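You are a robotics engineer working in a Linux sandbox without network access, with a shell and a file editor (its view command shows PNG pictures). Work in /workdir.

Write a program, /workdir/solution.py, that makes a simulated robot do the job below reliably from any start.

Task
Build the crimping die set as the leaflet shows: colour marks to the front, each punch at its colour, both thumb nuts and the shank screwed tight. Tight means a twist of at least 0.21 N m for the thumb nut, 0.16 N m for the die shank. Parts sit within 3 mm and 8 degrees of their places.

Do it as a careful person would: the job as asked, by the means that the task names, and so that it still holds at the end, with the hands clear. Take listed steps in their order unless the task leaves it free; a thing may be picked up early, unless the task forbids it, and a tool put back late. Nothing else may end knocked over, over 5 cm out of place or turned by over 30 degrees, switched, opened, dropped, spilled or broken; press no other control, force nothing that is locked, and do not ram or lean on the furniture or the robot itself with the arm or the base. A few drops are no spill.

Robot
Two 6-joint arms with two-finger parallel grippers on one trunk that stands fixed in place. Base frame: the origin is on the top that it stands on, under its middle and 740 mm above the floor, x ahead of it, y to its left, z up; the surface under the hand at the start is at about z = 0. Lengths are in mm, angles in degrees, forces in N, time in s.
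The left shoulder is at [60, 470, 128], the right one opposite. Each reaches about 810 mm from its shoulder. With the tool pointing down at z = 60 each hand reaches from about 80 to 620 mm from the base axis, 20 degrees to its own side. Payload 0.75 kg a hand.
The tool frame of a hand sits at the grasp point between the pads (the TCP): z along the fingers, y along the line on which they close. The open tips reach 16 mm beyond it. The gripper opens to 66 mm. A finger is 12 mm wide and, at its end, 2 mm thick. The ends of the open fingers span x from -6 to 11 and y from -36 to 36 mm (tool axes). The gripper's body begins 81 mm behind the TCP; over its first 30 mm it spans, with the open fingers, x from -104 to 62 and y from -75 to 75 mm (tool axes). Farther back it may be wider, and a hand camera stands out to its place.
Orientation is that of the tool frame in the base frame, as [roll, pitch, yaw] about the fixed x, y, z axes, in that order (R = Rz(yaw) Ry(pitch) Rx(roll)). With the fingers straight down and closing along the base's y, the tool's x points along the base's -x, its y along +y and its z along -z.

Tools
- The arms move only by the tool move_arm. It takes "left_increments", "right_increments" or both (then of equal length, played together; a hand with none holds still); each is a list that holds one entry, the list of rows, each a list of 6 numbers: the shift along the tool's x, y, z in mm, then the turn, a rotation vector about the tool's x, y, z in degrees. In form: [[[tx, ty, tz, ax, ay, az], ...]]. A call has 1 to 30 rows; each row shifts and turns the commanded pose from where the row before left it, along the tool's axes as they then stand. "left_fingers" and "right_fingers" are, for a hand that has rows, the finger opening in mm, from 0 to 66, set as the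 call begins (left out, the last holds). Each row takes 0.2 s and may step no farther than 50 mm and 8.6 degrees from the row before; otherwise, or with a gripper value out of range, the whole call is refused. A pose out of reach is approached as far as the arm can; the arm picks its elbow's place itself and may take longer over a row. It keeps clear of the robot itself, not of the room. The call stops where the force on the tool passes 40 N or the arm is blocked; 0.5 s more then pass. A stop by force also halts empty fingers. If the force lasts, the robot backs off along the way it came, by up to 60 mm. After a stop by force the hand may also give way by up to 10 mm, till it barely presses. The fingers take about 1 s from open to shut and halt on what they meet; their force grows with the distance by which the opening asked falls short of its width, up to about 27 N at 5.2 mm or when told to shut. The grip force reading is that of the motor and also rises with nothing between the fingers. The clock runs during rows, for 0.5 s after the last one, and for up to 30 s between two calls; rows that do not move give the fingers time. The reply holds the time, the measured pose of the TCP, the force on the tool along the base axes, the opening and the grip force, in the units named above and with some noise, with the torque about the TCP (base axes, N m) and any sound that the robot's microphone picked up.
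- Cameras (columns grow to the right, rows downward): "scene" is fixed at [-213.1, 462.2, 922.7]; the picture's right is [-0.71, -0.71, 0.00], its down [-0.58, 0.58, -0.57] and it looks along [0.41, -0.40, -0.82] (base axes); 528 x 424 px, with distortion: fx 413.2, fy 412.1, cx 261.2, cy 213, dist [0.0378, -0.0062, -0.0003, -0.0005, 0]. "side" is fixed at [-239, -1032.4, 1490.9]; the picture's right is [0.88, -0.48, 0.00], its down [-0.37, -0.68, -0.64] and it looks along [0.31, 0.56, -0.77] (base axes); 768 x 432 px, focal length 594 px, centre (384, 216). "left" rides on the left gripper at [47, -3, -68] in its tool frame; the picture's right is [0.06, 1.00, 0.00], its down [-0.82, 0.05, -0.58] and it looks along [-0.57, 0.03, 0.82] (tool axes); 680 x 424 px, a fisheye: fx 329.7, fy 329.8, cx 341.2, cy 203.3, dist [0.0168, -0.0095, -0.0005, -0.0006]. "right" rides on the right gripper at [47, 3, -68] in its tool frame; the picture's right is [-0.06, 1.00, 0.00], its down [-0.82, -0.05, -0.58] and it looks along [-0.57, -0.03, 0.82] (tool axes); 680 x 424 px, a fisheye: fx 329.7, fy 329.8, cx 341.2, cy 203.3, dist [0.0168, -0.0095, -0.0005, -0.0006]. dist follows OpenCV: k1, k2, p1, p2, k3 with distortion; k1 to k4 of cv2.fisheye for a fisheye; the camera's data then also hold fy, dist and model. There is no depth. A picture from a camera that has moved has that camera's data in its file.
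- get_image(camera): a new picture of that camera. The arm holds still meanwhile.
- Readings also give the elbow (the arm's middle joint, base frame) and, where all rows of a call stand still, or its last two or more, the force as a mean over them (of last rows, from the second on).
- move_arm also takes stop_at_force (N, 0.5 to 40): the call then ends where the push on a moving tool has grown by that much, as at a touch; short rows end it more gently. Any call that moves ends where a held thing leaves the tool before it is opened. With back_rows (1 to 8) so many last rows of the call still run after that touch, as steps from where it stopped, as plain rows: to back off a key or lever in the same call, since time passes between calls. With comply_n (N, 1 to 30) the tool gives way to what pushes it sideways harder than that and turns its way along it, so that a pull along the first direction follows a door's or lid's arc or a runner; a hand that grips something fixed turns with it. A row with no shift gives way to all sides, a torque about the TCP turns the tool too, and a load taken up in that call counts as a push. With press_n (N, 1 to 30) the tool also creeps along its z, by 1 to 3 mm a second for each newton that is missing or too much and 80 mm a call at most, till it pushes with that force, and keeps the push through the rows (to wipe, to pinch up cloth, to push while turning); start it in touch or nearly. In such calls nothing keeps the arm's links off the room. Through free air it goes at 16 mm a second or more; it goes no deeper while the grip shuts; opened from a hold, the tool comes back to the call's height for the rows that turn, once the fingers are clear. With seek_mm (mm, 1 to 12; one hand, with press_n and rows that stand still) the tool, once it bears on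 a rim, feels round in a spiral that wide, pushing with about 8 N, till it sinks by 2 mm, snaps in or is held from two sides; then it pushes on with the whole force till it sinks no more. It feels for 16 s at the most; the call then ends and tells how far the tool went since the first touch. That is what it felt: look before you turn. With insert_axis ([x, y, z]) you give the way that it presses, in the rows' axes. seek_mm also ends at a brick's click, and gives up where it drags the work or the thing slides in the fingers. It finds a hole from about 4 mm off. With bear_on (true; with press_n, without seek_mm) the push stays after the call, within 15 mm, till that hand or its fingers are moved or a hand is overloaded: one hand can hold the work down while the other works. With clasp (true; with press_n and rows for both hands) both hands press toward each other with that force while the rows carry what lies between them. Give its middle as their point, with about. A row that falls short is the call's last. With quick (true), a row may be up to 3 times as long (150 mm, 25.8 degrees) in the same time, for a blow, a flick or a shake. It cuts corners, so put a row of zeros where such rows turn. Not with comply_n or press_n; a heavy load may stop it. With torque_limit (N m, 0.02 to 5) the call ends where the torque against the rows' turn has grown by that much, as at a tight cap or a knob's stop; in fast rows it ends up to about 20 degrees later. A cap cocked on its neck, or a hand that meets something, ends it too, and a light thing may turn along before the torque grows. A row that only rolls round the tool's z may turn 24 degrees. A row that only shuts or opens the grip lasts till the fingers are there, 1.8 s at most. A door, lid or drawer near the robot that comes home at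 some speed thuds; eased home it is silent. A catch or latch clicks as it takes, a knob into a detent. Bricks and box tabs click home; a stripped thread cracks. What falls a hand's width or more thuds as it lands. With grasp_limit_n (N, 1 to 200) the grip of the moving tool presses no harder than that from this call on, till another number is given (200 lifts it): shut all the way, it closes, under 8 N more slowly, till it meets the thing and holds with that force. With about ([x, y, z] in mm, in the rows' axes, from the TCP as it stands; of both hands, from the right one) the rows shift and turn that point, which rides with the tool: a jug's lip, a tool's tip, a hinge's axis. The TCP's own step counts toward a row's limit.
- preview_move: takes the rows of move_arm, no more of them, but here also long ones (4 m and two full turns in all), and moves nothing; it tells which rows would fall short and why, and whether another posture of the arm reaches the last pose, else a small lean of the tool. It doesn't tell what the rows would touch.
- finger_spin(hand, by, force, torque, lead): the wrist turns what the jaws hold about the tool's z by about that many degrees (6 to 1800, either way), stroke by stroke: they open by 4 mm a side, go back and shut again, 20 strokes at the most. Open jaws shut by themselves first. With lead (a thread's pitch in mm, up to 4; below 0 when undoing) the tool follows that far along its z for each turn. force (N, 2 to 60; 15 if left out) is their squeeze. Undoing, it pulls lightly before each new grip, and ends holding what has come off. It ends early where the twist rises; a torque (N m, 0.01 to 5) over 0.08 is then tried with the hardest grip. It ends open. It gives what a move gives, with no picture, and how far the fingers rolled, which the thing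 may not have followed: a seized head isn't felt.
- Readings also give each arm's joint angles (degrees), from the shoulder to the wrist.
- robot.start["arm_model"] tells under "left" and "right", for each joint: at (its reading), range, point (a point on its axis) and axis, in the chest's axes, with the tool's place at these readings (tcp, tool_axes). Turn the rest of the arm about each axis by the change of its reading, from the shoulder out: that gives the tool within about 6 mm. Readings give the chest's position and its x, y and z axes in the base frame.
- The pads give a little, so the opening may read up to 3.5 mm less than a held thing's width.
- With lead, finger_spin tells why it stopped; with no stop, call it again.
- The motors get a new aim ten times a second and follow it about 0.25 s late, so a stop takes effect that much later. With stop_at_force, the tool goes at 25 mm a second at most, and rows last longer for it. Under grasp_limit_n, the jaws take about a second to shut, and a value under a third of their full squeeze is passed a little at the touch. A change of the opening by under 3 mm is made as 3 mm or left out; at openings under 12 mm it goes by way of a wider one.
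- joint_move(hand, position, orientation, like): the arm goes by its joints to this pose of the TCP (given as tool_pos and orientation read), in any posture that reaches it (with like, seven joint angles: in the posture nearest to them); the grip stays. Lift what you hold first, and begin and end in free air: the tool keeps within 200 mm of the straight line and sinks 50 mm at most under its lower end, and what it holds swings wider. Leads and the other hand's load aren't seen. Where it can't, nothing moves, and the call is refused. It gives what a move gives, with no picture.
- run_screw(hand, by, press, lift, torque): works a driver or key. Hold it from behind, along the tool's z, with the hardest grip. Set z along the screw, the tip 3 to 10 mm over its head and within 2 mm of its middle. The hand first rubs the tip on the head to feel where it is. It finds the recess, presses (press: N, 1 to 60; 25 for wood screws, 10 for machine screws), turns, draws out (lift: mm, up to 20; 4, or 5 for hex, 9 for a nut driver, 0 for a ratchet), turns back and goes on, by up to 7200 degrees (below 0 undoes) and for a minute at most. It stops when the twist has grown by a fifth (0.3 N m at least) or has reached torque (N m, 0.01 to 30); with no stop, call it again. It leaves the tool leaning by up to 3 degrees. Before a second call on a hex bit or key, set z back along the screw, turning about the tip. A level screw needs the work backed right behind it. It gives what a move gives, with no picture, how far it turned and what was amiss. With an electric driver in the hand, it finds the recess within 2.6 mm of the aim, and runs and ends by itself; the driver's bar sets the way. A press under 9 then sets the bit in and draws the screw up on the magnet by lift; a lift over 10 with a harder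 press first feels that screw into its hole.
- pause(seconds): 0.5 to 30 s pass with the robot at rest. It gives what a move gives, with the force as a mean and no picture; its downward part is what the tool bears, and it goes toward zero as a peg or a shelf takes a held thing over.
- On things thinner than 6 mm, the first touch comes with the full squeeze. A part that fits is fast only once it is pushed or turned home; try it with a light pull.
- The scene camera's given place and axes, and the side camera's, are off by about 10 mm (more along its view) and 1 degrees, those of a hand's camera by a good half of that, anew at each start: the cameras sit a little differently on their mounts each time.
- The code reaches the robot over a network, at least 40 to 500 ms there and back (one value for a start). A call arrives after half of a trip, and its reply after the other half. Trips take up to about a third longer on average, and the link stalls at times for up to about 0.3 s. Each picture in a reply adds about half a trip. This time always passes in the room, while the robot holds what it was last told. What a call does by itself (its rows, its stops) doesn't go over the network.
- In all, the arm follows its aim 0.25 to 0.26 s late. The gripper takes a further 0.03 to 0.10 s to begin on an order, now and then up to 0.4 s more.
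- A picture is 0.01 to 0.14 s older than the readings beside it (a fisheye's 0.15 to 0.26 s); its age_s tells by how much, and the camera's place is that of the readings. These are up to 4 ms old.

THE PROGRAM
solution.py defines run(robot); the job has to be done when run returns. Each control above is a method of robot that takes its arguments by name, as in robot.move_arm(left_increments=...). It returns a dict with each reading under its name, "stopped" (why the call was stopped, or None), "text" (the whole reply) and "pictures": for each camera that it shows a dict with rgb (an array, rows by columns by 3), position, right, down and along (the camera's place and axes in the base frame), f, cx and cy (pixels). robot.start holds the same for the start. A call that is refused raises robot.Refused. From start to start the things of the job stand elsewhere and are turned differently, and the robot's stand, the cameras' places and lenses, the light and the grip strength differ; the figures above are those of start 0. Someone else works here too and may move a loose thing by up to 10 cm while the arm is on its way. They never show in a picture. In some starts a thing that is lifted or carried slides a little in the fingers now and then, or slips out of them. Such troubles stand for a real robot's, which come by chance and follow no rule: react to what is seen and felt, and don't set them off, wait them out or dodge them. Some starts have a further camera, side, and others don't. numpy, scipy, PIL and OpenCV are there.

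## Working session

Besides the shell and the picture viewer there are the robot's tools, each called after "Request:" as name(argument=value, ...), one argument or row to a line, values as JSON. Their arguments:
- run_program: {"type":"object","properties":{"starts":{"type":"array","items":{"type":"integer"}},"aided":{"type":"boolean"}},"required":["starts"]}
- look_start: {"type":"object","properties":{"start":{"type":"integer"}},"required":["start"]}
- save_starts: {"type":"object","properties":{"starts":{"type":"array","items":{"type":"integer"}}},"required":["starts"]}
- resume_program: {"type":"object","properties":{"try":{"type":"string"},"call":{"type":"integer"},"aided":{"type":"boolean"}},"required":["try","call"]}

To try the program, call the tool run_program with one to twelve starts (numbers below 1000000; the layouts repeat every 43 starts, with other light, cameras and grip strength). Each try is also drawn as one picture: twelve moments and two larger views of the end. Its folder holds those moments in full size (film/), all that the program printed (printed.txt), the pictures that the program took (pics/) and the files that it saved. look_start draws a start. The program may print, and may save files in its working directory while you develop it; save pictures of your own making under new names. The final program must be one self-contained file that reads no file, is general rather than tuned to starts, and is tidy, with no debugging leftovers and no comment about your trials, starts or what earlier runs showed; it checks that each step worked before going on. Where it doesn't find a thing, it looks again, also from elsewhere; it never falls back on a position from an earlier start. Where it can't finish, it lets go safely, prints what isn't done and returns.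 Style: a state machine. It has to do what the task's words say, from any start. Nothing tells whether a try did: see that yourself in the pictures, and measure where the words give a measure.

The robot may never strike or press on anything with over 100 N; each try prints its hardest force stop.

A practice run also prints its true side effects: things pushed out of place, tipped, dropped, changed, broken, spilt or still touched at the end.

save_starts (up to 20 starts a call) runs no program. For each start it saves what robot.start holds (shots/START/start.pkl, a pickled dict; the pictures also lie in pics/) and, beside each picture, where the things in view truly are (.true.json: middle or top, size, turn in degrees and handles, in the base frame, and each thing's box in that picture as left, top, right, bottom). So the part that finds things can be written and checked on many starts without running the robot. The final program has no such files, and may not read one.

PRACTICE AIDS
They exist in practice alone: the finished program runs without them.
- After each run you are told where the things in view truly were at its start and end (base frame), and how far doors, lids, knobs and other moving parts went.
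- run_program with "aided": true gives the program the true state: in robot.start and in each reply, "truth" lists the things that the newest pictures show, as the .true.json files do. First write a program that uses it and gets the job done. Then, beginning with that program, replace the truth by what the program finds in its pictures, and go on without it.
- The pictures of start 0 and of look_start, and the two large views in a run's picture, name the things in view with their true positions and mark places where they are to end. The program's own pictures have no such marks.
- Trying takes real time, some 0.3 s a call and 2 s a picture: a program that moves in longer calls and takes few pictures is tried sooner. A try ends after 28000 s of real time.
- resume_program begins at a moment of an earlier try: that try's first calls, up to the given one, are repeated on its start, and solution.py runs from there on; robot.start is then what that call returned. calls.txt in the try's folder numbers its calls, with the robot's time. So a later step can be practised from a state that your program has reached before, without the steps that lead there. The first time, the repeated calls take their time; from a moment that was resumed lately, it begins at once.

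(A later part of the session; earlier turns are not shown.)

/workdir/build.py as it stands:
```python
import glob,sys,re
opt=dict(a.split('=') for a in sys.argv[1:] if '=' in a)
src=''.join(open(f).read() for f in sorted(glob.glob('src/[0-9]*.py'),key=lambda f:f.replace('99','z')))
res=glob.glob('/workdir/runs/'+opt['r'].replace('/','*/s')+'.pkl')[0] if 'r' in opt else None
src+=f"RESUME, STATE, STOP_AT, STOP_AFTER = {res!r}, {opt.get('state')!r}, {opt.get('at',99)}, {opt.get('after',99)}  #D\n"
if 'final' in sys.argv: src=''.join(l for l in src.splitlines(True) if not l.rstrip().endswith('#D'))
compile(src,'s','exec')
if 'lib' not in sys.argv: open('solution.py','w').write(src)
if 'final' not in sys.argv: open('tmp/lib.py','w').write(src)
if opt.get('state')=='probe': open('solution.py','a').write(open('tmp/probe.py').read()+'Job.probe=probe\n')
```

```bash
cd /workdir && cat src/8_cell.py src/6_bench.py
```

```text
# ---------------------------------------------------------------- looking and getting about

SURVEY_SPOTS = ((230, 350), (400, 350), (520, 300), (500, 90), (370, 110), (230, 100), (80, 110), (90, 280))


def finger_offset(view):
    """Where, within 16 mm of their supposed place, the dark fingers stand out best from the picture."""
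    edges, bright = finger_edges(view.gap).edges, cv2.GaussianBlur(view.lab[..., 0], (0, 0), 2)
    pixels, normals = view.image_edges(view.tool, edges[:, :3], edges[:, 3:])
    middles = np.repeat(pixels.reshape(2, -1, 2).mean(1), len(pixels) // 2, axis=0)
    outward = normals * np.sign(((pixels - middles) * normals).sum(1, keepdims=True))
    offsets = np.array(list(product(np.arange(-16, 17, 1.6), repeat=3)))
    pixels = project(apply(inverse(view.arm.mount), edges[:, :3] + offsets[:, None]))
    contrast = sample(bright, pixels + 5 * outward) - sample(bright, pixels - 5 * outward)
    return offsets[np.clip(contrast, -15, 15).mean(1).argmax()]


def guess_shoe(view, assembly, covers):
    """Looks for the shoe by its colour and edges, without a hint of its place."""
    likeness, best = view.likeness("shoe"), Fit(np.eye(4))
    for middle, _, _ in view.blobs(likeness, 1500)[:2]:
        x, y, _ = view.ground(middle, SHOE_TOP)
        options = [view.overlap(likeness, SHOE_BLOCK, on_table(x, y, yaw), 40) for yaw in range(0, 180, 6)]
        score, place = max(options, key=lambda option: option[0])
        if score > 0.2:
            place = view.overlap(likeness, SHOE_BLOCK, place, 10)[1]
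            fit = view.fit(assembly, place, covers, (25, 25, 25, 6, 6, 6), (9, 7, 5, 4, 3, 2, 1.5, 1.2, 1.2))
            best = max(best, fit, key=lambda fit: fit.support * fit.count)
    return best


def front_vote(view, shoe):
    """How much brighter the place of the shoe's white front mark is than the place opposite."""
    spots = apply(shoe, [FRONT_MARK, np.multiply(FRONT_MARK, (-1, -1, 1))])
    pixels = view.pixels(spots)
    if not (in_picture(pixels) * sample(view.open_pixels, pixels)).all() or SHOE.moved(shoe).hides(view.camera[:3, 3], spots + (0, 0, 3), 2).any():
        return 0.0
    front, back = sample(cv2.GaussianBlur(view.lab[..., 0], (0, 0), 1.5), pixels)
    return front - back


class Cell:
    """Both arms at the bench, one working at a time, and what is in the working hand."""

    def __init__(self, robot):
        self.arms = [Arm(robot, "right"), Arm(robot, "left")]
        self.bench = Bench()
        self.arm = self.arms[1]
        self.load = None            # the part in the hand
        self.held = np.eye(4)       # its pose in the tool frame

    def use(self, arm):
        if arm is not self.arm:
            self.park()
            self.arm = arm

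    def park(self):
        self.travel(shift(330, SHOULDER[self.arm.side][1], 230) @ pointing_down(0), OPEN)

    def cloud(self):
        """Points over the hand and its load, in the tool frame."""
        if self.load:
            return np.vstack([gripper_cloud(self.arm.gap), apply(self.held, self.load.kind.shape.cloud)])
        return np.vstack([gripper_cloud(OPEN), gripper_cloud(min(self.arm.gap, 40))])

    def travel(self, goal, opening=None):
        arm = self.arm
        if not arm.aim_known:
            arm.regain_aim()
        arm.sweep(route(arm, goal, self.bench.obstacles(), self.cloud()), None if self.load else opening, 0.7 if self.load else 1)

    def get_clear(self, over_table=58):
        """Rises straight up until the hand and its load are over what stands around them."""
        lowest = min(apply(self.arm.tool, self.cloud()), key=lambda point: point[2])
        near_shoe = (abs(apply(inverse(self.bench.shoe), lowest))[:2] < (115, 57)).all()
        height = (PILLAR_TOP + 10 if near_shoe else over_table) - lowest[2]
        if height > 0:
            self.arm.rise(height, step=8)

    def view_of(self, arm, target, distances=(350, 420), leans=(-12, 0, 12)):
        """Goes to the handiest clear viewpoint and takes a picture; None if there is none."""
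        def effort(option):
            tool, distance, lean = option
            return abs(arm.joints_for(tool) - arm.joints) @ (1, 1, 1, 0.7, 0.7, 0.4) / 4 + 40 * distances.index(distance) + 25 * leans.index(lean)

        obstacles, cloud = self.bench.obstacles(), self.cloud()
        for tool, _, _ in sorted(viewpoints(arm, np.array(target, float), distances, leans), key=effort):
            if free_space(obstacles, cloud, tool) > TRAVEL_MARGIN + 5:
                self.use(arm)
                self.travel(tool, OPEN)
                return arm.look()
        return None

    def nearest_arm(self, point):
        return min(self.arms, key=lambda arm: norm(point[:2] - SHOULDER[arm.side][:2]))

    def survey(self):
        """Pictures of the whole table."""
        views = (self.view_of(arm, (x, np.copysign(y, SHOULDER[arm.side][1]), 0)) for arm in self.arms for x, y in SURVEY_SPOTS)
        return [view for view in views if view]

    def covers(self, view):
        """The fingers and their load."""
        return view.covers() + self.load.kind.shape.moved(view.tool @ self.held) if self.load else view.covers()

    def sight_fingers(self, arm, views):
        """Finds how the camera sits on the hand, from the mean of its pictures, in which only the fingers are sharp."""
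        view = View(arm, np.mean([view.rgb for view in views if view.arm is arm], axis=0))
        tool = view.tool
        fit = view.fit(finger_edges(view.gap), tool, Shape(), (12, 12, 12, 0.7, 0.7, 0.7), (6, 4, 3, 2, 1.5, 1.2), tool @ shift(*finger_offset(view)))
        note("fingers", arm.side, fit.support, twist(inverse(tool) @ fit.pose))  #D
        if fit.support < 0.6:
            raise Trouble(f"the {arm.side} camera does not show its fingers")
        arm.note_sighting(view, "fingers", fit)
        calibrate([arm], np.eye(4))

    def sight_shoe(self, view):
        """Adds the shoe in this picture to the calibration; tells whether it was seen well."""
        shoe, covers = self.bench.shoe, view.covers()
        fit = view.fit(SHOE, shoe, covers, (15, 15, 15, 4, 4, 4), (5, 4, 3, 2, 1.5, 1.2, 1.2), view.slide(SHOE, shoe, covers, 24))
        if fit.support < 0.8 and (guess := guess_shoe(view, SHOE, covers)).support > fit.support and apart(guess.pose, shoe) < 90:
            place = guess.pose @ about_z(180 * (guess.pose[:3, 0] @ shoe[:3, 0] < 0))
            fit = view.fit(SHOE, place, covers, (15, 15, 15, 4, 4, 4), (1.5, 1.2))
        note("shoe", view.n, view.arm.side, fit.support, fit.count, twist(inverse(shoe) @ fit.pose))  #D
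        if fit.support > 0.7 and fit.count > 150:
            view.arm.note_sighting(view, "shoe", fit)
            self.bench.shoe = calibrate(self.arms, shoe)
            return True
        return False

    def circle_shoe(self, arm):
        """Pictures of the shoe from postures that differ as much as they can."""
        obstacles, cloud = self.bench.obstacles(), gripper_cloud(OPEN)
        options = [(arm.joints_for(tool), tool, distance)
                   for tool, distance, _ in viewpoints(arm, self.bench.shoe[:3, 3] + (0, 0, 30), (250, 300, 360, 440), (-25, -10, 5, 20, 35))
                   if tool[2, 3] > 150 and free_space(obstacles, cloud, tool, 60) > 50]
        if not options:
            raise Trouble(f"the {arm.side} camera cannot get a view of the shoe")
        chosen = [min(options, key=lambda option: option[2] + abs(option[0][3:] - (0, 70, 0)).sum())]
        for _ in range(7):
            chosen.append(max(options, key=lambda option: min(norm((option[0] - q) * (1, 1, 1, 1, 1, 0.6)) for q, _, _ in chosen) - option[2] / 6))
        self.use(arm)
        while chosen:
            _, tool, _ = chosen.pop(int(np.argmin([abs(q - arm.joints).max() for q, _, _ in chosen])))
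            self.travel(tool)
            yield arm.look()

    def calibrate_on_shoe(self, survey):
        """Finds the shoe, the arms' errors and the shoe's front; gives the pictures taken for it."""
        bluest = sorted(survey, key=lambda view: -view.likeness("shoe").sum())[:5]
        fit = max((guess_shoe(view, SHOE, view.covers()) for view in bluest), key=lambda fit: fit.support * fit.count)
        if fit.support < 0.55:
            raise Trouble("the shoe was not found")
        self.bench.shoe = on_table(*fit.pose[:2, 3], heading(fit.pose))
        views, missed = [], []
        for arm in self.arms[::-1]:
            for view in self.circle_shoe(arm):
                views.append(view)
                if not self.sight_shoe(view):
                    missed.append(view)
        for view in survey + missed:
            if in_picture(view.pixels(self.bench.shoe[:3, 3]), 40):
                self.sight_shoe(view)
        if min(len(arm.sightings) for arm in self.arms) < 4:
            raise Trouble("the shoe was not seen well enough to calibrate the arms")
        votes = [front_vote(view, self.bench.shoe) for view in views]
        note("front", np.array(votes))  #D
        if sum(votes) < 0:
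            self.bench.shoe = self.bench.shoe @ about_z(180)
            for arm in self.arms:
                arm.sightings.clear()
        return views

    def sight_part(self, view, part):
        """Refines the place of a part on the table; tells whether it is there."""
        kind, rest = part.kind, part.rest
        covers = view.covers() + self.bench.obstacles(part)
        score, place = view.overlap(view.likeness(kind.colour), rest.patch, part.place, 24)
        fits = [fit_lying(view, kind, rest, start, covers) for start in (part.place, place, view.slide(rest.shape, part.place, covers, 16))]
        fit = max(fits, key=lambda fit: fit.support)
        note("  part", view.n, kind.name, rest.name, score, fit.support, fit.count, twist(inverse(part.place) @ fit.pose))  #D
        FITS.append(("part", view.n, kind.name, rest.name, fit.pose @ rest.part, fit.support))  #D
        if score < 0.3 or fit.support < 0.35 or score + fit.support < 1:
            return False
        part.place = levelled(fit.pose)
        return True

    def sight_load(self, view):
        """Refines how the part sits between the fingers; tells whether it is seen there."""
        pinch = shift(*TIP - (0, 0, 4))
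        shape, place, covers = self.load.kind.shape.moved(inverse(pinch) @ self.held), view.tool @ pinch, view.covers()
        doubt = 3, 0.6, 3, 1.5, 4, 1.5
        best = view.fit(shape, place, covers, doubt, (5, 3, 2, 1.5, 1.2, 1.2))
        if best.support < 0.6:
            for x, z, tilt in product((0, -4, 4), (0, 4, 8), (0, -10, 10)):
                fit = view.fit(shape, place @ pose((x, 0, z), (0, tilt, 0)), covers, doubt, (8, 5, 3, 2, 1.5, 1.2))
                best = fit if fit.support > best.support + 0.08 else best
        note("  load", view.n, best.support, best.count, twist(inverse(place) @ best.pose))  #D
        if best.support < 0.4:
            return False
        self.held = pinch @ inverse(place) @ best.pose @ inverse(pinch) @ self.held
        FITS.append(("load", view.n, self.load.kind.name, None, view.tool @ self.held, best.support))  #D
        return True

    def sight_assembly(self, view, shoe, without=None):
        """The shoe's pose as this picture shows it, starting from a guess."""
        assembly, covers = self.bench.assembly(without), self.covers(view)
        if without:
            covers += without.shape.moved(shoe)
        doubt = 3, 3, 2, 0.5, 0.5, 1.5
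        fit = view.fit(assembly, shoe, covers, doubt, (4, 3, 2, 1.5, 1.2, 1.2))
        if fit.support < 0.6:
            fit = max(fit, view.fit(assembly, view.slide(assembly, shoe, covers, 30), covers, doubt), key=lambda fit: fit.support)
        note("  shoe", view.n, fit.support, fit.count, twist(inverse(shoe) @ fit.pose))  #D
        FITS.append(("shoe", view.n, [(p.kind.name, p.place) for p in self.bench.parts if p.step and p is not without], None, fit.pose, fit.support))  #D
        if fit.support < 0.42:
            return None
        self.bench.shoe = on_table(*fit.pose[:2, 3], heading(fit.pose))
        return fit.pose

    def sight_seated(self, view, shoe, part, doubt):
        """Fits one part on the shoe; the fit's pose is in the shoe's frame."""
        covers = self.covers(view) + self.bench.assembly(without=part).moved(shoe)
        fit = view.fit(part.kind.shape, shoe @ part.place, covers, doubt, (3, 2, 1.5, 1.2, 1.2))
        FITS.append(("seated", view.n, part.kind.name, shoe @ part.place, fit.pose, fit.support))  #D
        fit.pose = inverse(shoe) @ fit.pose
        note("  seated", view.n, part.kind.name, fit.support, fit.count, twist(inverse(part.step.seat) @ fit.pose)[:5])  #D
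        return fit

    def sight_proud(self, view, shoe, part):
        """The best fit of a part that may have stuck somewhere over its seat, in the shoe's frame."""
        covers = self.covers(view) + self.bench.assembly(without=part).moved(shoe)
        fits = [view.fit(part.kind.shape, shoe @ shift(z=z) @ part.place, covers, (3, 3, 2, 5, 5, 5)) for z in np.arange(4, part.step.entry + 5, 4)]
        best = max(fits, key=lambda fit: fit.support)
        return Fit(inverse(shoe) @ best.pose, best.support)

    def find_shoe_again(self):
        """Looks for the shoe from farther off, where it was and anywhere else in the picture."""
        bench = self.bench
        for arm, leans in product([self.arm] if self.load else self.arms, ((0, -12), (12, 24))):
            view = self.view_of(arm, bench.shoe[:3, 3] + (0, 0, 30), (330, 400, 470), leans)
            if view and self.sight_assembly(view, bench.shoe) is not None:
                return
            fit = view and guess_shoe(view, bench.assembly(), self.covers(view))
            if fit and fit.support > 0.5:
                bench.shoe = on_table(*fit.pose[:2, 3], heading(fit.pose) + 180 * (fit.pose[:3, 0] @ bench.shoe[:3, 0] < 0))
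                return
        raise Trouble("the shoe was not found again")


# ---------------------------------------------------------------- the bench and the ways across it

SIGHT = np.array([341.0, 120.0])     # the pixel at which things are looked at: clear of the fingers
TRAVEL_MARGIN = 24.0


class Bench:
    """What is known to stand on the table."""

    def __init__(self):
        self.shoe = None
        self.leaflet = leaflet_shape(760).moved(shift(470))
        self.parts = [Part(step.kind) for step in STEPS] + [Part(RACK)]
        self.bare = None

    @property
    def loose(self):
        return [part for part in self.parts if part.rest is not None]

    @property
    def missing(self):
        return [part for part in self.parts if part.rest is None and not part.step and part.kind is not RACK]

    def assembly(self, without=None):
        """The shoe with all that is on it, in its own frame."""
        return sum((part.shape for part in self.parts if part.step and part is not without), SHOE)

    def fixtures(self):
        if self.shoe is None:
            return MAST + ARM_BASES + self.leaflet + Shape().box(300, 400, 0, 130, x=300)
        return MAST + ARM_BASES + self.leaflet + self.assembly().moved(self.shoe)

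    def obstacles(self, *without):
        return sum((part.shape for part in self.loose if part not in without), self.fixtures())

    def is_bare(self, points):
        cells = np.round((np.asarray(points)[:, :2] - MAP_CORNER) / MAP_CELL).astype(int)
        return self.bare[tuple(np.clip(cells, 0, np.subtract(self.bare.shape, 1)).T)] > 0.5

    def rule_out(self, point):
        """Notes that the table is not free about this point."""
        self.bare[norm(MAP_POINTS[..., :2] - point[:2], 2) < 35] = 0

    def is_on_table(self, part):
        x, y = part.place[:2, 3]
        ring = [(x + 45 * np.cos(a), y + 45 * np.sin(a)) for a in np.arange(16) * np.pi / 8]
        return -45 < x < 740 and abs(y) < 640 and self.is_bare(ring).mean() > 0.4

    def update(self, views, any_way=()):
        """Takes in where the pictures show the loose parts; a part that has gone from its place counts as lost."""
        wanted = [part for part in self.parts if not part.step]
        fixtures = self.fixtures()
        found = [part for part in find_parts(views, list(dict.fromkeys(part.kind for part in wanted)), fixtures, any_way)
                 if part.score > 0.4 and self.is_on_table(part)]
        clears = [view.clear_of(fixtures) for view in views]
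        unconfirmed = []
        for part in wanted:
            same = [new for new in found if new.kind is part.kind and part.rest and apart(new.place, part.place) < 20]
            if same:
                found.remove(same[0])
                part.rest, part.place = same[0].rest, same[0].place
                continue
            if part.rest and part.kind is not RACK:
                likenesses = [view.likeness(part.kind.colour) for view in views]
                evidence = colour_evidence(part, views, likenesses, clears)
                if evidence is not None and evidence < 0.2:
                    part.rest = None
            unconfirmed.append(part)
        for new in found:
            owners = [part for part in unconfirmed if part.kind is new.kind
                      and (part.rest is None or (new.score > 0.6 and apart(new.place, part.place) < 125))]
            if owners and not any(clash(new, part) for part in self.loose if part not in owners):
                part = min(owners, key=lambda part: part.rest is not None)
                part.rest, part.place = new.rest, new.place
                unconfirmed.remove(part)
                note("found", part.kind.name, part.rest.name, new.score, part.place[:3, 3], heading(part.place))  #D


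def free_space(obstacles, cloud, tool, enough=40.0):
    points = apply(tool, cloud)
    return min(obstacles.clearance(points, enough), points[:, 2].min())


def raised(arm, joints, height):
    """Joint angles that lift the tool to the height, or as near to it as the arm gets."""
    tool = arm.tool_at(joints)
    lifted = shift(z=max(0.0, height - tool[2, 3])) @ tool
    inward = unit(np.r_[SHOULDER[arm.side][:2] - tool[:2, 3], 0])
    for pull in (0, 15, 30, 50, 75, 100, -25, -50):
        candidate = arm.joints_for(shift(*pull * inward) @ lifted)
        if joint_room(candidate) > min(0, joint_room(joints) - 1):
            return candidate
    return joints


def route(arm, goal, obstacles, cloud):
    """Joint waypoints from where the arm is to the goal: up, across and down, no higher than needed."""
    start, end = arm.joints, arm.joints_for(goal)
    ends = [(tool[:3, 3], free_space(obstacles, cloud, tool) - 4) for tool in (arm.tool, goal)]

    def spare(q):
        tool = arm.tool_at(q)
        needed = min([TRAVEL_MARGIN] + [space + 0.15 * norm(tool[:3, 3] - place) for place, space in ends])
        return free_space(obstacles, cloud, tool) - needed

    def least_spare(path):
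        least = np.inf
        for a, b in zip([start] + path, path):
            for q in np.linspace(a, b, 2 + int(abs(a - b) @ (8, 8, 6, 3, 3, 2) / 20))[1:]:
                least = min(least, spare(q))
                if least < best[0]:
                    return least
        return least

    def paths():
        if abs(start - end).max() < 25:
            yield [end]
        for height in (130, 165, 200, 240, 290):
            yield [raised(arm, start, height), raised(arm, end, height), end]
        chance = np.random.default_rng(0)
        for scatter in np.linspace(5, 35, 40):
            up, over = raised(arm, start, 240), raised(arm, end, 240)
            yield [up, np.clip((up + over) / 2 + scatter * chance.normal(size=6), JOINT_LOW, JOINT_HIGH), over, end]

    best = -14.0, None
    for path in paths():
        best = max(best, (least_spare(path), path), key=lambda option: option[0])
        if best[0] >= 0:
            break
    if best[1] is None:
        raise Trouble(f"no clear way for the {arm.side} arm")
    return best[1]


def viewpoints(arm, target, distances, leans):
    """Reachable tool poses from which the camera sees the target clear of the fingers."""
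    sight = arm.mount[:3, :3] @ rays(SIGHT)
    for distance, lean, yaw in product(distances, leans, range(0, 360, 20)):
        tool = pointing_down(yaw, lean)
        tool[:3, 3] = target - tool[:3, :3] @ (arm.mount[:3, 3] + distance * sight)
        if arm.room(tool) > 3 and norm(tool[:2, 3] - SHOULDER[arm.side][:2]) > 170:
            yield tool, distance, lean
```

```bash
cd /workdir && cat src/4b_finder.py src/99_dev.py tmp/t10.py tmp/ed.py
```

```text
# ---------------------------------------------------------------- finding things

MAP_CELL, MAP_CORNER = 4.0, np.array([-120.0, -700.0])
MAP_POINTS = np.dstack([*np.meshgrid(np.arange(-120, 840, MAP_CELL), np.arange(-700, 700, MAP_CELL), indexing="ij"), np.zeros((240, 350))])


def bare_table(views):
    """Maps of the table: how often each cell was seen bare, and how often it was seen at all."""
    bare, seen = np.zeros((2, *MAP_POINTS.shape[:2]), np.float32)
    for view in views:
        pixels = view.pixels(MAP_POINTS)
        shown = in_picture(pixels) * sample(view.open_pixels, pixels) * (norm(MAP_POINTS - view.camera[:3, 3], 2) < 700)
        bare += shown * sample(view.likeness("table"), pixels)
        seen += shown
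    return bare, seen


def find_leaflet(bare, seen):
    """The leaflet's pose: a rectangle of its size where the table is never seen, with bare table around it."""
    table = np.where(seen > 0.5, np.minimum(bare, 1), 0.5).astype(np.float32)
    offsets = np.dstack(np.meshgrid(np.arange(-15, 36), np.arange(-65, 66), indexing="ij")) * MAP_CELL
    best = -np.inf, None
    for yaw in range(-30, 31, 2):
        back, along = np.moveaxis(offsets @ rotation((0, 0, yaw))[:2, :2], -1, 0)
        inside = (back > 0) & (back < 70) & (abs(along) < LEAFLET_WIDTH / 2)
        around = (back > -24) & (back < 70) & (abs(along) < LEAFLET_WIDTH / 2 + 24) & ~inside
        score = cv2.matchTemplate(table, (around / around.sum() - inside / inside.sum()).astype(np.float32), cv2.TM_CCORR)
        cell = np.unravel_index(score.argmax(), score.shape)
        best = max(best, (score[cell], on_table(*MAP_CORNER + MAP_CELL * np.add(cell, (15, 65)), yaw)), key=lambda option: option[0])
    return best[1] if best[0] > 0.5 else None


def doubt_of(kind, lateral):
    return lateral, lateral, 1.2 + kind.raised / 2, 0.6, 0.6, 8


def share_shown(view, clear, patch, place):
    pixels = view.pixels(apply(place, np.vstack(patch.corners)))
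    return (in_picture(pixels) * sample(clear, pixels)).mean()


def marks_agree(view, plate):
    """How much more the punch plate's marks look as they should with this pose than turned about."""
    def agreement(place):
        spots = view.pixels(apply(place, [(x, -16.5, 12) for x in (-PUNCH_PITCH, 0, PUNCH_PITCH)]))
        return sum(sample(view.likeness(kind.colour), spot[None])[0] for kind, spot in zip(PUNCHES, spots))

    return agreement(plate) - agreement(plate @ about_z(180))


def fit_lying(view, kind, rest, place, covers):
    """Fits a part that lies about at this place; where its ends differ, it is tried both ways round."""
    fit = view.fit(rest.shape, place, covers, doubt_of(kind, 6), (3, 2, 1.5, 1.2, 1.2))
    if max(rest.yaws) < 180:
        return fit
    other = view.fit(rest.shape, fit.pose @ about_z(180), covers, doubt_of(kind, 6), (3, 2, 1.5, 1.2, 1.2))
    if kind is PUNCH_PLATE and rest.name == "upright" and abs(agreement := marks_agree(view, fit.pose)) > 0.5:
        return fit if agreement > 0 else other
    return max(fit, other, key=lambda option: option.support)


def candidates(view, kind, rest, likeness, clear):
    """Places in one picture where the part may lie in this way, each with a score."""
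    height = rest.patch.bounds[..., 2].mean()
    for middle, size, area in view.blobs(likeness, 25)[:12]:
        x, y, _ = view.ground(middle, height)
        expected = cv2.contourArea(cv2.convexHull(view.pixels(np.vstack(rest.patch.corners) + (x, y, 0)).astype(np.float32)))
        if not 0.2 * expected < area < 12 * expected or norm(view.camera[:3, 3] - (x, y, 0)) > 620:
            continue
        reach = int(np.clip(size * (0.5 if area < 1.3 * expected else 1), 5, 70))
        options = [view.overlap(likeness, rest.patch, on_table(x, y, yaw), reach, clear) for yaw in rest.yaws if yaw < 180 or kind.slant]
        score, place = max(options, key=lambda option: option[0])
        if score > 0.35:
            fit = fit_lying(view, kind, rest, view.overlap(likeness, rest.patch, place, 3, clear)[1], view.covers())
            yield Part(kind, rest, fit.pose, score=score * fit.support * min(1.0, share_shown(view, clear, rest.patch, fit.pose) + 0.2))


def colour_evidence(part, views, likenesses, clears):
    """How well the part's colour is seen at its place, over all pictures that show the place; None if none does."""
    scores, weights = [], []
    for view, likeness, clear in zip(views, likenesses, clears):
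        if share_shown(view, clear, part.rest.patch, part.place) > 0.7:
            scores.append(view.overlap(likeness, part.rest.patch, part.place, 6, clear)[0])
            weights.append(norm(view.camera[:3, 3] - part.place[:3, 3]) ** -3)
    return np.average(scores, weights=weights) if scores else None


def clash(a, b):
    """Whether two supposed parts take up the same room."""
    if {a.kind, b.kind} in [{RACK, punch} for punch in PUNCHES]:
        return False
    return any(p.shape.clearance(apply(q.pose, [(0, 0, z * q.kind.height) for z in (0.2, 0.5, 0.8)])) < 1.5 for p, q in ((a, b), (b, a)))


def find_parts(views, kinds, fixtures, any_way=()):
    """All parts of these kinds that the pictures show on the table, the surest first; those in any_way may have fallen over."""
    clears = [view.clear_of(fixtures) for view in views]
    found = []
    for colour in dict.fromkeys(kind.colour for kind in kinds):
        likenesses = [view.likeness(colour) * clear for view, clear in zip(views, clears)]
        for kind in (kind for kind in kinds if kind.colour == colour):
            for rest in kind.rests if kind in any_way or kind is SHANK else kind.rests[:1]:
                seen = [part for view, likeness, clear in zip(views, likenesses, clears) for part in candidates(view, kind, rest, likeness, clear)]
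                distinct = []
                for part in sorted(seen, key=lambda part: -part.score):
                    if part.score > 0.15 and all(apart(part.place, other.place) > 12 for other in distinct):
                        distinct.append(part)
                for part in distinct:
                    evidence = colour_evidence(part, views, likenesses, clears) or 0.3
                    part.score = np.sqrt(part.score * evidence) * (1 if rest.name == "upright" or kind is SHANK else 0.93)
                found += distinct
    chosen = []
    for part in sorted(found, key=lambda part: -part.score):
        if part.score > 0.3 and not any(clash(part, other) for other in chosen):
            chosen.append(part)
    return chosen


def _fixed(robot):  #D
    kinds = list(dict.fromkeys([s.kind for s in STEPS] + [RACK]))  #D
    return [robot, Arm, Bench, Cell, Job, Part, Move, Shape] + kinds + STEPS + [r for k in kinds for r in k.rests]  #D
def snapshot(job, state):  #D
    ids = {id(o): i for i, o in enumerate(_fixed(job.arm.robot))}  #D
    class P(pickle.Pickler):  #D
        def persistent_id(self, o): return ids.get(id(o))  #D
    P(open(f"s{CALLS[0]}.pkl", "wb")).dump((job, state.__name__, CALLS[0]))  #D
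def restore(robot, path):  #D
    fixed = _fixed(robot)  #D
    class U(pickle.Unpickler):  #D
        def persistent_load(self, i): return fixed[i]  #D
    job, name, CALLS[0] = U(open(path, "rb")).load()  #D
    return job, name  #D
_run = run  #D
def run(robot):  #D
    if robot.start["t"] < 1: return _run(robot)  #D
    job, name = restore(robot, RESUME)  #D
    for k, v in vars(Job(robot)).items(): vars(job).setdefault(k, v)  #D
    for k, v in vars(Cell(robot)).items(): vars(job.cell).setdefault(k, v)  #D
    for a in job.cell.arms: [vars(a).setdefault(k, v) for k, v in vars(Arm(robot, a.side)).items()]  #D
    job.run(getattr(job, STATE or name))  #D
import sys; sys.path.insert(0,'tmp')
from data import *
lib.note=lambda *a:None
arms=[FArm(h,np.zeros(15)) for h in('right','left')]
for st in [s for s in (STEPS[0],STEPS[1],STEPS[3],STEPS[5],STEPS[7],STEPS[10],STEPS[14],STEPS[16]) if len(sys.argv)<2 or any(a in s.kind.name for a in sys.argv[1:])]:
  for rest in st.kind.rests[1:]:
    out=[]
    for place in (on_table(330,-300,20),on_table(170,150,130),on_table(420,260,-100)):
        b=Bench();b.shoe=on_table(250,-60,-80);b.bare=np.ones(MAP_POINTS.shape[:2]);b.leaflet=leaflet_shape().moved(shift(500))
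        for q,s in zip(b.parts,STEPS[:STEPS.index(st)]):q.step,q.place=s,s.seat
        p=b.parts[STEPS.index(st)];p.rest,p.place=rest,place;o='';t0=time.time()
        for k in range(5):
            m=Planner(arms,b,p,st,[]).plan()
            if m is None:o+='FAIL';break
            o+=f"{m.arm.side[0]}{-np.degrees(np.arcsin((p.pose@m.grasp)[2,0])):.0f}"
            if m.rest is None:break
            o+='>';p.rest=m.rest;P=m.target@inverse(m.rest.part)
            if abs(P[2,2]-1)>.01:P=m.target@about_y(180)@shift(z=-p.kind.height)@inverse(m.rest.part)
            p.place=on_table(*P[:2,3],heading(P))
        out.append(o+f'[{time.time()-t0:.0f}s]')
    print(st.kind.name,rest.name,*out,flush=True)
import glob
def sub(n, a, b, c=1):
    path=glob.glob(f'/workdir/src/{n}_*.py')[0]
    s=open(path).read(); assert a in s, (path,a); open(path,'w').write(s.replace(a,b,c))
def method(n, name, new):
    """replace a method/function (by name) with new text"""
    import re
    path=glob.glob(f'/workdir/src/{n}_*.py')[0]; L=open(path).read().split('\n')
    i=next(i for i,l in enumerate(L) if re.match(rf'\s*def {name}\(',l)); ind=len(L[i])-len(L[i].lstrip())
    j=i+1
    while j<len(L) and (not L[j].strip() or len(L[j])-len(L[j].lstrip())>ind): j+=1
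    while not L[j-1].strip(): j-=1
    if not new.strip(): j+=1
    open(path,'w').write('\n'.join(L[:i]+(new.strip('\n').split('\n') if new.strip() else [])+L[j:]))
```

```bash
cd /workdir && cat src/5_arm.py
```

```text
# ---------------------------------------------------------------- the arms

class Trouble(Exception):
    """A step did not go as planned."""


FRICTION = np.array([0.26, 0.5, 0.45, 0.09, 0.1, 0.3])       # how far a joint trails its command
JOINT_TOLERANCE = np.array([0.02, 0.025, 0.035, 0.06, 0.06, 0.15])
SOFTNESS = 0.45e-3          # of the shoulder and the elbow, in degrees per N mm
FINE_STEP = 2.3             # the shortest step that the arm follows well


class Arm:
    """One arm, its calibration, and the ways to move it. All poses taken and given are true poses."""

    def __init__(self, robot, side):
        self.robot, self.side = robot, side
        self.errors = np.zeros(15)          # joint offsets, camera mount, place of the shoulder
        self.read(robot.start)
        self.aim = self.joints              # joint angles of the commanded pose
        self.aim_known = False
        self.bias = np.zeros(6)             # what the commands need beyond sag and friction
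        self.friction = FRICTION
        self.direction = np.zeros(6)        # in which each joint last turned
        self.opening = OPEN
        self.weight = 0.0                   # of what the hand holds, in N
        self.sightings = []

    def read(self, reply):
        side = self.side
        turn = Rotation.from_euler("xyz", reply[side + "_orientation"], degrees=True).as_rotvec(degrees=True)
        self.joints = backward(side, pose(reply[side + "_tool_pos"], turn))
        self.force = np.array(reply[side + "_wrist_force"], float)
        self.torque = np.array(reply[side + "_torque"], float)
        self.gap, self.grip = reply[side + "_finger_gap"], reply[side + "_grasp_force"]
        self.text = reply.get("text", "")
        self.t = reply["t"]  #D

    def tool_at(self, joints, errors=None):
        errors = self.errors if errors is None else errors
        return shift(*errors[12:]) @ forward(self.side, joints + errors[:6])

    def joints_for(self, tool):
        return backward(self.side, shift(*-self.errors[12:]) @ tool) - self.errors[:6]

    def room(self, tool):
        return joint_room(self.joints_for(tool))

    @property
    def tool(self):
        return self.tool_at(self.joints)

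    @property
    def mount(self):
        return MOUNTS[self.side] @ untwist(self.errors[6:12])

    def sag(self, joints):
        """How far the commands have to lie beyond the joints to bear the weight of the arm and its load."""
        _, q2, q3, q4, q5, _ = np.radians(joints)
        upper, fore = np.sin(q2 + 0.2), np.sin(q2 + q3)
        hand = fore * np.cos(q5) + np.cos(q2 + q3) * np.sin(q5) * np.cos(q4)
        levers = np.array([0, UPPER_ARM * upper, 0, 0, 0, 0]) + np.array([0, 1, 1, 0, 0, 0]) * (FOREARM * fore + HAND * hand)
        own = np.array([0, -upper - 0.5 * fore, -0.62 * fore, 0.65 * np.sin(q4) * np.sin(q5) * fore, -0.45 * hand, 0])
        return own - SOFTNESS * self.weight * levers

    def look(self):
        reply = self.robot.get_image(camera=self.side)
        CALLS[0] += 1  #D
        view = View(self, reply["pictures"][self.side]["rgb"])
        view.n = len(VIEWS)  #D
        VIEWS.append(dict(side=self.side, tag="", joints=self.joints, gap=self.gap, errors=self.errors.copy(), t=self.t, truth=reply.get("truth")))  #D
        np.save(f"v{view.n:03d}.npy", view.rgb); pickle.dump((VIEWS, MOVES, FITS), open("log.pkl", "wb"))  #D
        return view

    def call(self, control, **arguments):
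        CALLS[0] += 1  #D
        try:
            reply = getattr(self.robot, control)(**arguments)
        except self.robot.Refused as refusal:
            raise Trouble(f"{control} was refused: {refusal}") from refusal
        self.read(reply)
        if reply["stopped"] or "out of reach" in self.text:
            self.aim, self.aim_known = self.joints, False
            note("STOPPED", self.side, control, reply["stopped"], [l for l in self.text.split("\n") if "reach" in l])  #D
            return False
        return True

    def send(self, aims, opening=None, rest=0, **options):
        """Runs through the joint aims, one row each if it is short enough. Tells whether the arm got through unstopped."""
        self.opening = self.opening if opening is None else float(np.clip(opening, 0, OPEN))
        path = [self.aim]
        for q in aims:
            step = twist(inverse(forward(self.side, path[-1])) @ forward(self.side, q))
            path += list(np.linspace(path[-1], q, 2 + int(max(norm(step[:3]) / 48, norm(step[3:]) / 8.3)))[1:])
        path += path[-1:] * rest
        for first in range(0, len(path) - 1, 30):
            tools = [forward(self.side, q) for q in path[first:first + 31]]
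            rows = [twist(inverse(a) @ b).round(4).tolist() for a, b in zip(tools, tools[1:])]
            before = self.joints  #D
            if not self.call("move_arm", **{self.side + "_increments": [rows], self.side + "_fingers": self.opening}, **options):
                return False
            self.aim = path[first + len(rows)]
            MOVES.append((self.side, self.t, before, self.aim, self.joints, self.force, self.gap, self.grip, len(rows), self.aim_known))  #D
        return True

    def regain_aim(self):
        """Commands a pose outright, so that the commanded pose is known again. Only in free air."""
        aim = self.joints + self.sag(self.joints)
        tool = forward(self.side, aim)
        self.aim_known = self.call(
            "joint_move", hand=self.side, position=tool[:3, 3].tolist(),
            orientation=Rotation.from_matrix(tool[:3, :3]).as_euler("xyz", degrees=True).tolist(),
            like=np.insert(aim * JOINT_SIGNS[self.side], 2, 0).tolist())
        self.aim = aim if self.aim_known else self.joints

    def sweep(self, path, opening=None, speed=1.0):
        """Moves through free air along straight lines in joint space, starting and ending gently."""
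        fine, start = [self.aim], self.joints
        for q in path:
            fine += list(np.linspace(fine[-1], q + self.sag(q), 13)[1:])
        tools = [forward(self.side, q) for q in fine]
        steps = np.array([twist(inverse(a) @ b) for a, b in zip(tools, tools[1:])])
        length = np.r_[0, np.cumsum(np.maximum(norm(steps[:, :3], 1) / (44 * speed), norm(steps[:, 3:], 1) / 7.6) + 1e-6)]
        pace = np.r_[0.3, 0.7, np.ones(max(0, int(np.ceil(length[-1] - 2)))), 0.7, 0.3]
        marks = np.cumsum(pace) / pace.sum() * length[-1]
        aims = np.array([np.interp(marks, length, column) for column in np.transpose(fine)]).T
        directions = np.clip(4 * np.diff([start, *aims], axis=0), -1, 1)
        if not self.send(aims + self.friction * directions, opening, rest=1):
            raise Trouble(f"the {self.side} arm was stopped on its way")
        self.bias, self.direction = 0.5 * np.clip(path[-1] - self.joints, -0.6, 0.6), np.zeros(6)

    def nudge(self, goal, opening=None):
        """One straight move toward the goal that allows for the joints' friction, and learns from what is still missing."""
        start, end = self.tool, self.joints_for(goal)
        way = twist(inverse(start) @ goal)
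        rows = 1 + int(np.ceil(max(norm(way[:3]) / 12, norm(way[3:]) / 3.5)))
        direction = np.sign(end - self.joints) * (abs(end - self.joints) > JOINT_TOLERANCE)
        path = [self.joints_for(start @ untwist(way * (1 - left ** 2))) for left in np.linspace(1, 0, rows + 1)[1:]]
        aims = [np.where(direction != 0, q + self.sag(q) + self.bias + direction * self.friction, self.aim) for q in path]
        if not self.send(aims, opening):
            raise Trouble(f"the {self.side} arm was stopped")
        self.learn(end, direction)

    def learn(self, end, direction):
        missing, turned = abs(direction) * (end - self.joints), direction * self.direction < 0
        if abs(self.force[2] + self.weight) < 5:
            self.friction = np.clip(self.friction + 0.15 * turned * direction * missing, 0.4 * FRICTION, 2 * FRICTION)
        self.bias = np.clip(self.bias + (0.75 - 0.15 * turned) * missing, -3, 3)
        self.direction = np.where(direction != 0, direction, self.direction)

    def glide(self, aside, down):
        """A short step down that leaves the commanded orientation alone; the arm follows it more truly than any other.

        Of the shift aside, it makes as much as it can without a shoulder or an elbow turning back.
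        """
        straight, wanted = (self.joints_for(shift(*part, -down) @ self.tool) - self.joints for part in ((0, 0), aside))
        share = min([1.0] + [0.85 * a / (a - b) for a, b in zip(straight[1:3], wanted[1:3]) if a * b < 0.15 * a * a])
        outward = rotation((0, 0, self.joints[0]))[:2, 0]
        way = np.sign(wanted[0]) * (abs(wanted[0]) > JOINT_TOLERANCE[0])
        end, start = self.joints + wanted, forward(self.side, self.aim)
        swing = end[0] + self.bias[0] + way * self.friction[0] - self.aim[0] if way else 0.0
        wrist = start[:3, 3] - HAND * start[:3, 2] - SHOULDER[self.side]
        step = np.r_[max(share, 0.5) * (aside @ outward) * outward, -down] + rotation((0, 0, swing)) @ wrist - wrist
        parts = [1 - FINE_STEP / down, 1] if down > 2 * FINE_STEP else [1]
        if not self.send([backward(self.side, shift(*part * step) @ start) for part in parts]):
            raise Trouble(f"the {self.side} arm was stopped")
        self.learn(end, np.array([way, 0, 0, 0, 0, 0]))
        self.direction[1:3] = np.sign(straight[1:3])
        self.bias[1:3] = (self.aim - self.joints - self.sag(self.joints) - self.direction * self.friction)[1:3]

    def step_to(self, goal, points, opening=None):
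        """Brings the points of the tool to where the goal puts them: by gliding, if that is enough."""
        off = np.atleast_2d(apply(goal, points) - apply(self.tool, points))
        x, y, z = middle = off.mean(0)
        onward = np.sign(self.joints_for(shift(z=-1) @ self.tool) - self.joints)[1:3] @ self.direction[1:3] == 2
        turned = norm(twist(inverse(self.tool) @ goal)[3:]) > 1.2 or norm((off - middle)[:, :2], 1).max() > 0.45
        if onward and not turned and z < -1 and np.hypot(x, y) < 3 and opening in (None, self.opening):
            self.glide(middle[:2], max(-z, FINE_STEP))
            self.how = "g"  #D
        else:
            self.nudge(goal, opening)
            self.how = "n"  #D

    def miss(self, goal, points=TIP):
        """How far points of the tool are from where the goal would put them: sideways at the most, and over it."""
        off = np.atleast_2d(apply(self.tool, points) - apply(goal, points))
        return norm(off[:, :2], 1).max(), off[:, 2].mean()

    def close_in(self, goal, points=TIP, tolerance=1.0, opening=None):
        """Comes down to the goal through free air in short steps; starts over if the points end outside the tolerance."""
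        trace = []  #D
        for attempt in range(3):
            if attempt:
                self.nudge(shift(z=5.5 * FINE_STEP) @ goal)
            for height in FINE_STEP * np.array([4, 3, 2, 1, 0]):
                if height < self.miss(goal, points)[1] - 1.3 and (height in (0, 2 * FINE_STEP) or tolerance < 1.2):
                    self.step_to(shift(z=height) @ goal, points, opening)
                    trace.append(self.how + "%.1f/%.1f" % self.miss(goal, points))  #D
            if self.miss(goal, points)[0] < tolerance * (1 + attempt / 2):
                break
        note("   close", *trace)  #D

    def lower(self, goal, steps, force=8.0, points=TIP, guided=-np.inf):
        """Goes down the goal's vertical until it is there or bears on something; gives the height that is left.

        steps gives the step for a height. Below the height guided, the tool keeps to the line that it is led along.
        """
        free, bias, stalls = [], self.bias.copy(), 0
        trace = []  #D
        while (left := self.miss(goal, points)[1]) > 1:
            step = min(steps(left), left)
            self.step_to(shift(z=-step) @ self.tool if left < guided else shift(z=left - step) @ goal, points)
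            gone = left - self.miss(goal, points)[1]
            push = self.force[2] + self.weight - np.clip(np.median(free[-4:] or [1]), 0, 3)
            trace.append(self.how + "%.1f/%.1f" % self.miss(goal, points) + f":{self.force[2]:.0f}")  #D
            if gone > 0.6 * step and push < force:
                free.append(self.force[2] + self.weight)
                bias, stalls = self.bias.copy(), 0
            else:
                stalls += 1
                if push > 2 * force or (gone < 0.5 * step and push > force) or stalls > 6:
                    break
        note("   lower", *trace)  #D
        self.bias = bias
        return self.miss(goal, points)[1]

    def rise(self, height, step=100.0):
        """Goes straight up, correcting after each step."""
        start = self.tool
        for z in np.linspace(0, height, int(np.ceil(height / step)) + 1)[1:]:
            goal = shift(z=z) @ start
            if self.room(goal) > -2:
                self.nudge(goal)

    def set_fingers(self, opening):
        self.send([], opening, rest=4)

    def relax(self):
        """Takes back whatever the command lies beyond the arm's place, so that nothing springs when the fingers open."""
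        tool, push = forward(self.side, self.joints), self.force + (0, 0, self.weight)
        levers = np.array([forward(self.side, self.joints + 0.01 * axis)[:3, 3] - tool[:3, 3] for axis in np.eye(6)[:3]]) / np.radians(0.01)
        neutral = self.joints + self.sag(self.joints)
        if self.aim_known:
            self.bias[:3] = np.clip(self.aim[:3] + SOFTNESS * levers @ push - neutral[:3], -0.7, 0.7)
        self.send([neutral + self.bias * (1, 1, 1, 0, 0, 0)])
        self.direction = np.zeros(6)

    def roll(self, to, down=0.0, opening=None, **options):
        """Turns the last joint to this angle while sinking a little. Tells whether it got there unstopped."""
        aim = self.aim + self.joints_for(shift(z=-down) @ self.tool) - self.joints
        rows = 1 + int(abs(to - self.aim[5]) / 8)
        return self.send(np.linspace(self.aim, np.r_[aim[:5], to], rows + 1)[1:], opening, rest=1, **options)

    def seek(self):
        """Lets the robot feel for the hole, straight down."""
        self.relax()
        self.send([], rest=2, press_n=10, seek_mm=3, insert_axis=(-self.tool[2, :3]).round(4).tolist())
        self.aim, self.aim_known = self.joints + self.sag(self.joints), False

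    def note_sighting(self, view, thing, fit):
        """Keeps a fit of the shoe or the fingers for the calibration."""
        doubt = np.linalg.inv(fit.information + 1e-4 * np.eye(6)) + np.diag(np.square([0.25] * 3 + [0.1] * 3))
        self.sightings.append((thing, view.joints, inverse(view.camera) @ fit.pose, np.linalg.cholesky(np.linalg.inv(doubt)).T))

    def misfit(self, errors, shoe):
        mount = MOUNTS[self.side] @ untwist(errors[6:12])
        expected = np.array([1, 0.5, 0.5, 5, 5, 5, 8, 8, 8, 0.7, 0.7, 0.7, 10, 10, 10])
        terms = [errors / expected]
        for thing, joints, seen, weight in self.sightings:
            frame = inverse(shoe) @ self.tool_at(joints, errors) if thing == "shoe" else np.eye(4)
            terms.append(weight @ twist(frame @ mount @ seen))
        return np.concatenate(terms)


VIEWS, MOVES, CALLS, FITS = [], [], [0], []  #D
def calibrate(arms, shoe):
    """Fits the arms' errors and the shoe's place to all sightings; gives the shoe's pose."""
    def misfit(x):
        return np.concatenate([arm.misfit(errors, on_table(*x[:3])) for arm, errors in zip(arms, x[3:].reshape(-1, 15))])

    start = np.r_[shoe[:2, 3], heading(shoe), np.concatenate([arm.errors for arm in arms])]
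    best = least_squares(misfit, start, loss="soft_l1", f_scale=2, max_nfev=8).x
    for arm, errors in zip(arms, best[3:].reshape(-1, 15)):
        arm.errors = errors
    note("calib", best[:3], [len(a.sightings) for a in arms], float(np.sqrt((misfit(best) ** 2).mean())), *[a.errors for a in arms])  #D
    return on_table(*best[:3])
```

```bash
cd /workdir && python build.py lib && timeout 550 python tmp/t10.py nut bush shank punch; ls runs | tail -12
```

```text
guide bush lying r-12>l56>l0[10s] l0>l56>l0[13s] l56>l0[2s]
guide bush upside down r0>l-0>l-0>l-0>l-0>[17s] l-0>l-0>l-0>l-0>l-0>[10s] l0>l0>l0>l0>l0>[9s]
red punch lying r-34[0s] l-34[0s] l-34[0s]
red punch upside down FAIL[0s] FAIL[0s] FAIL[0s]
thumb nut lying r0>l52>l0[8s] l12>l52>l0[4s] l52>l0[0s]
thumb nut upside down r0>l-0>l-0>l-0>l-0>[19s] l-0>l-0>l-0>l-0>l-0>[13s] l0>l0>l0>l0>l0>[12s]
shank lying r-38>r0[1s] l-38>r0[0s] l-38>r0[0s]
shank upside down r0>r0>r0>r0>r0>[24s] l-0>r56>l-34>r0[15s] l56>l-38>r0[1s]
021_start9
022_start9
023_start9
024_start9
025_start9
026_start9
027_start9
028_start9
029_start9
030_start9
031_start9
032_start9
```

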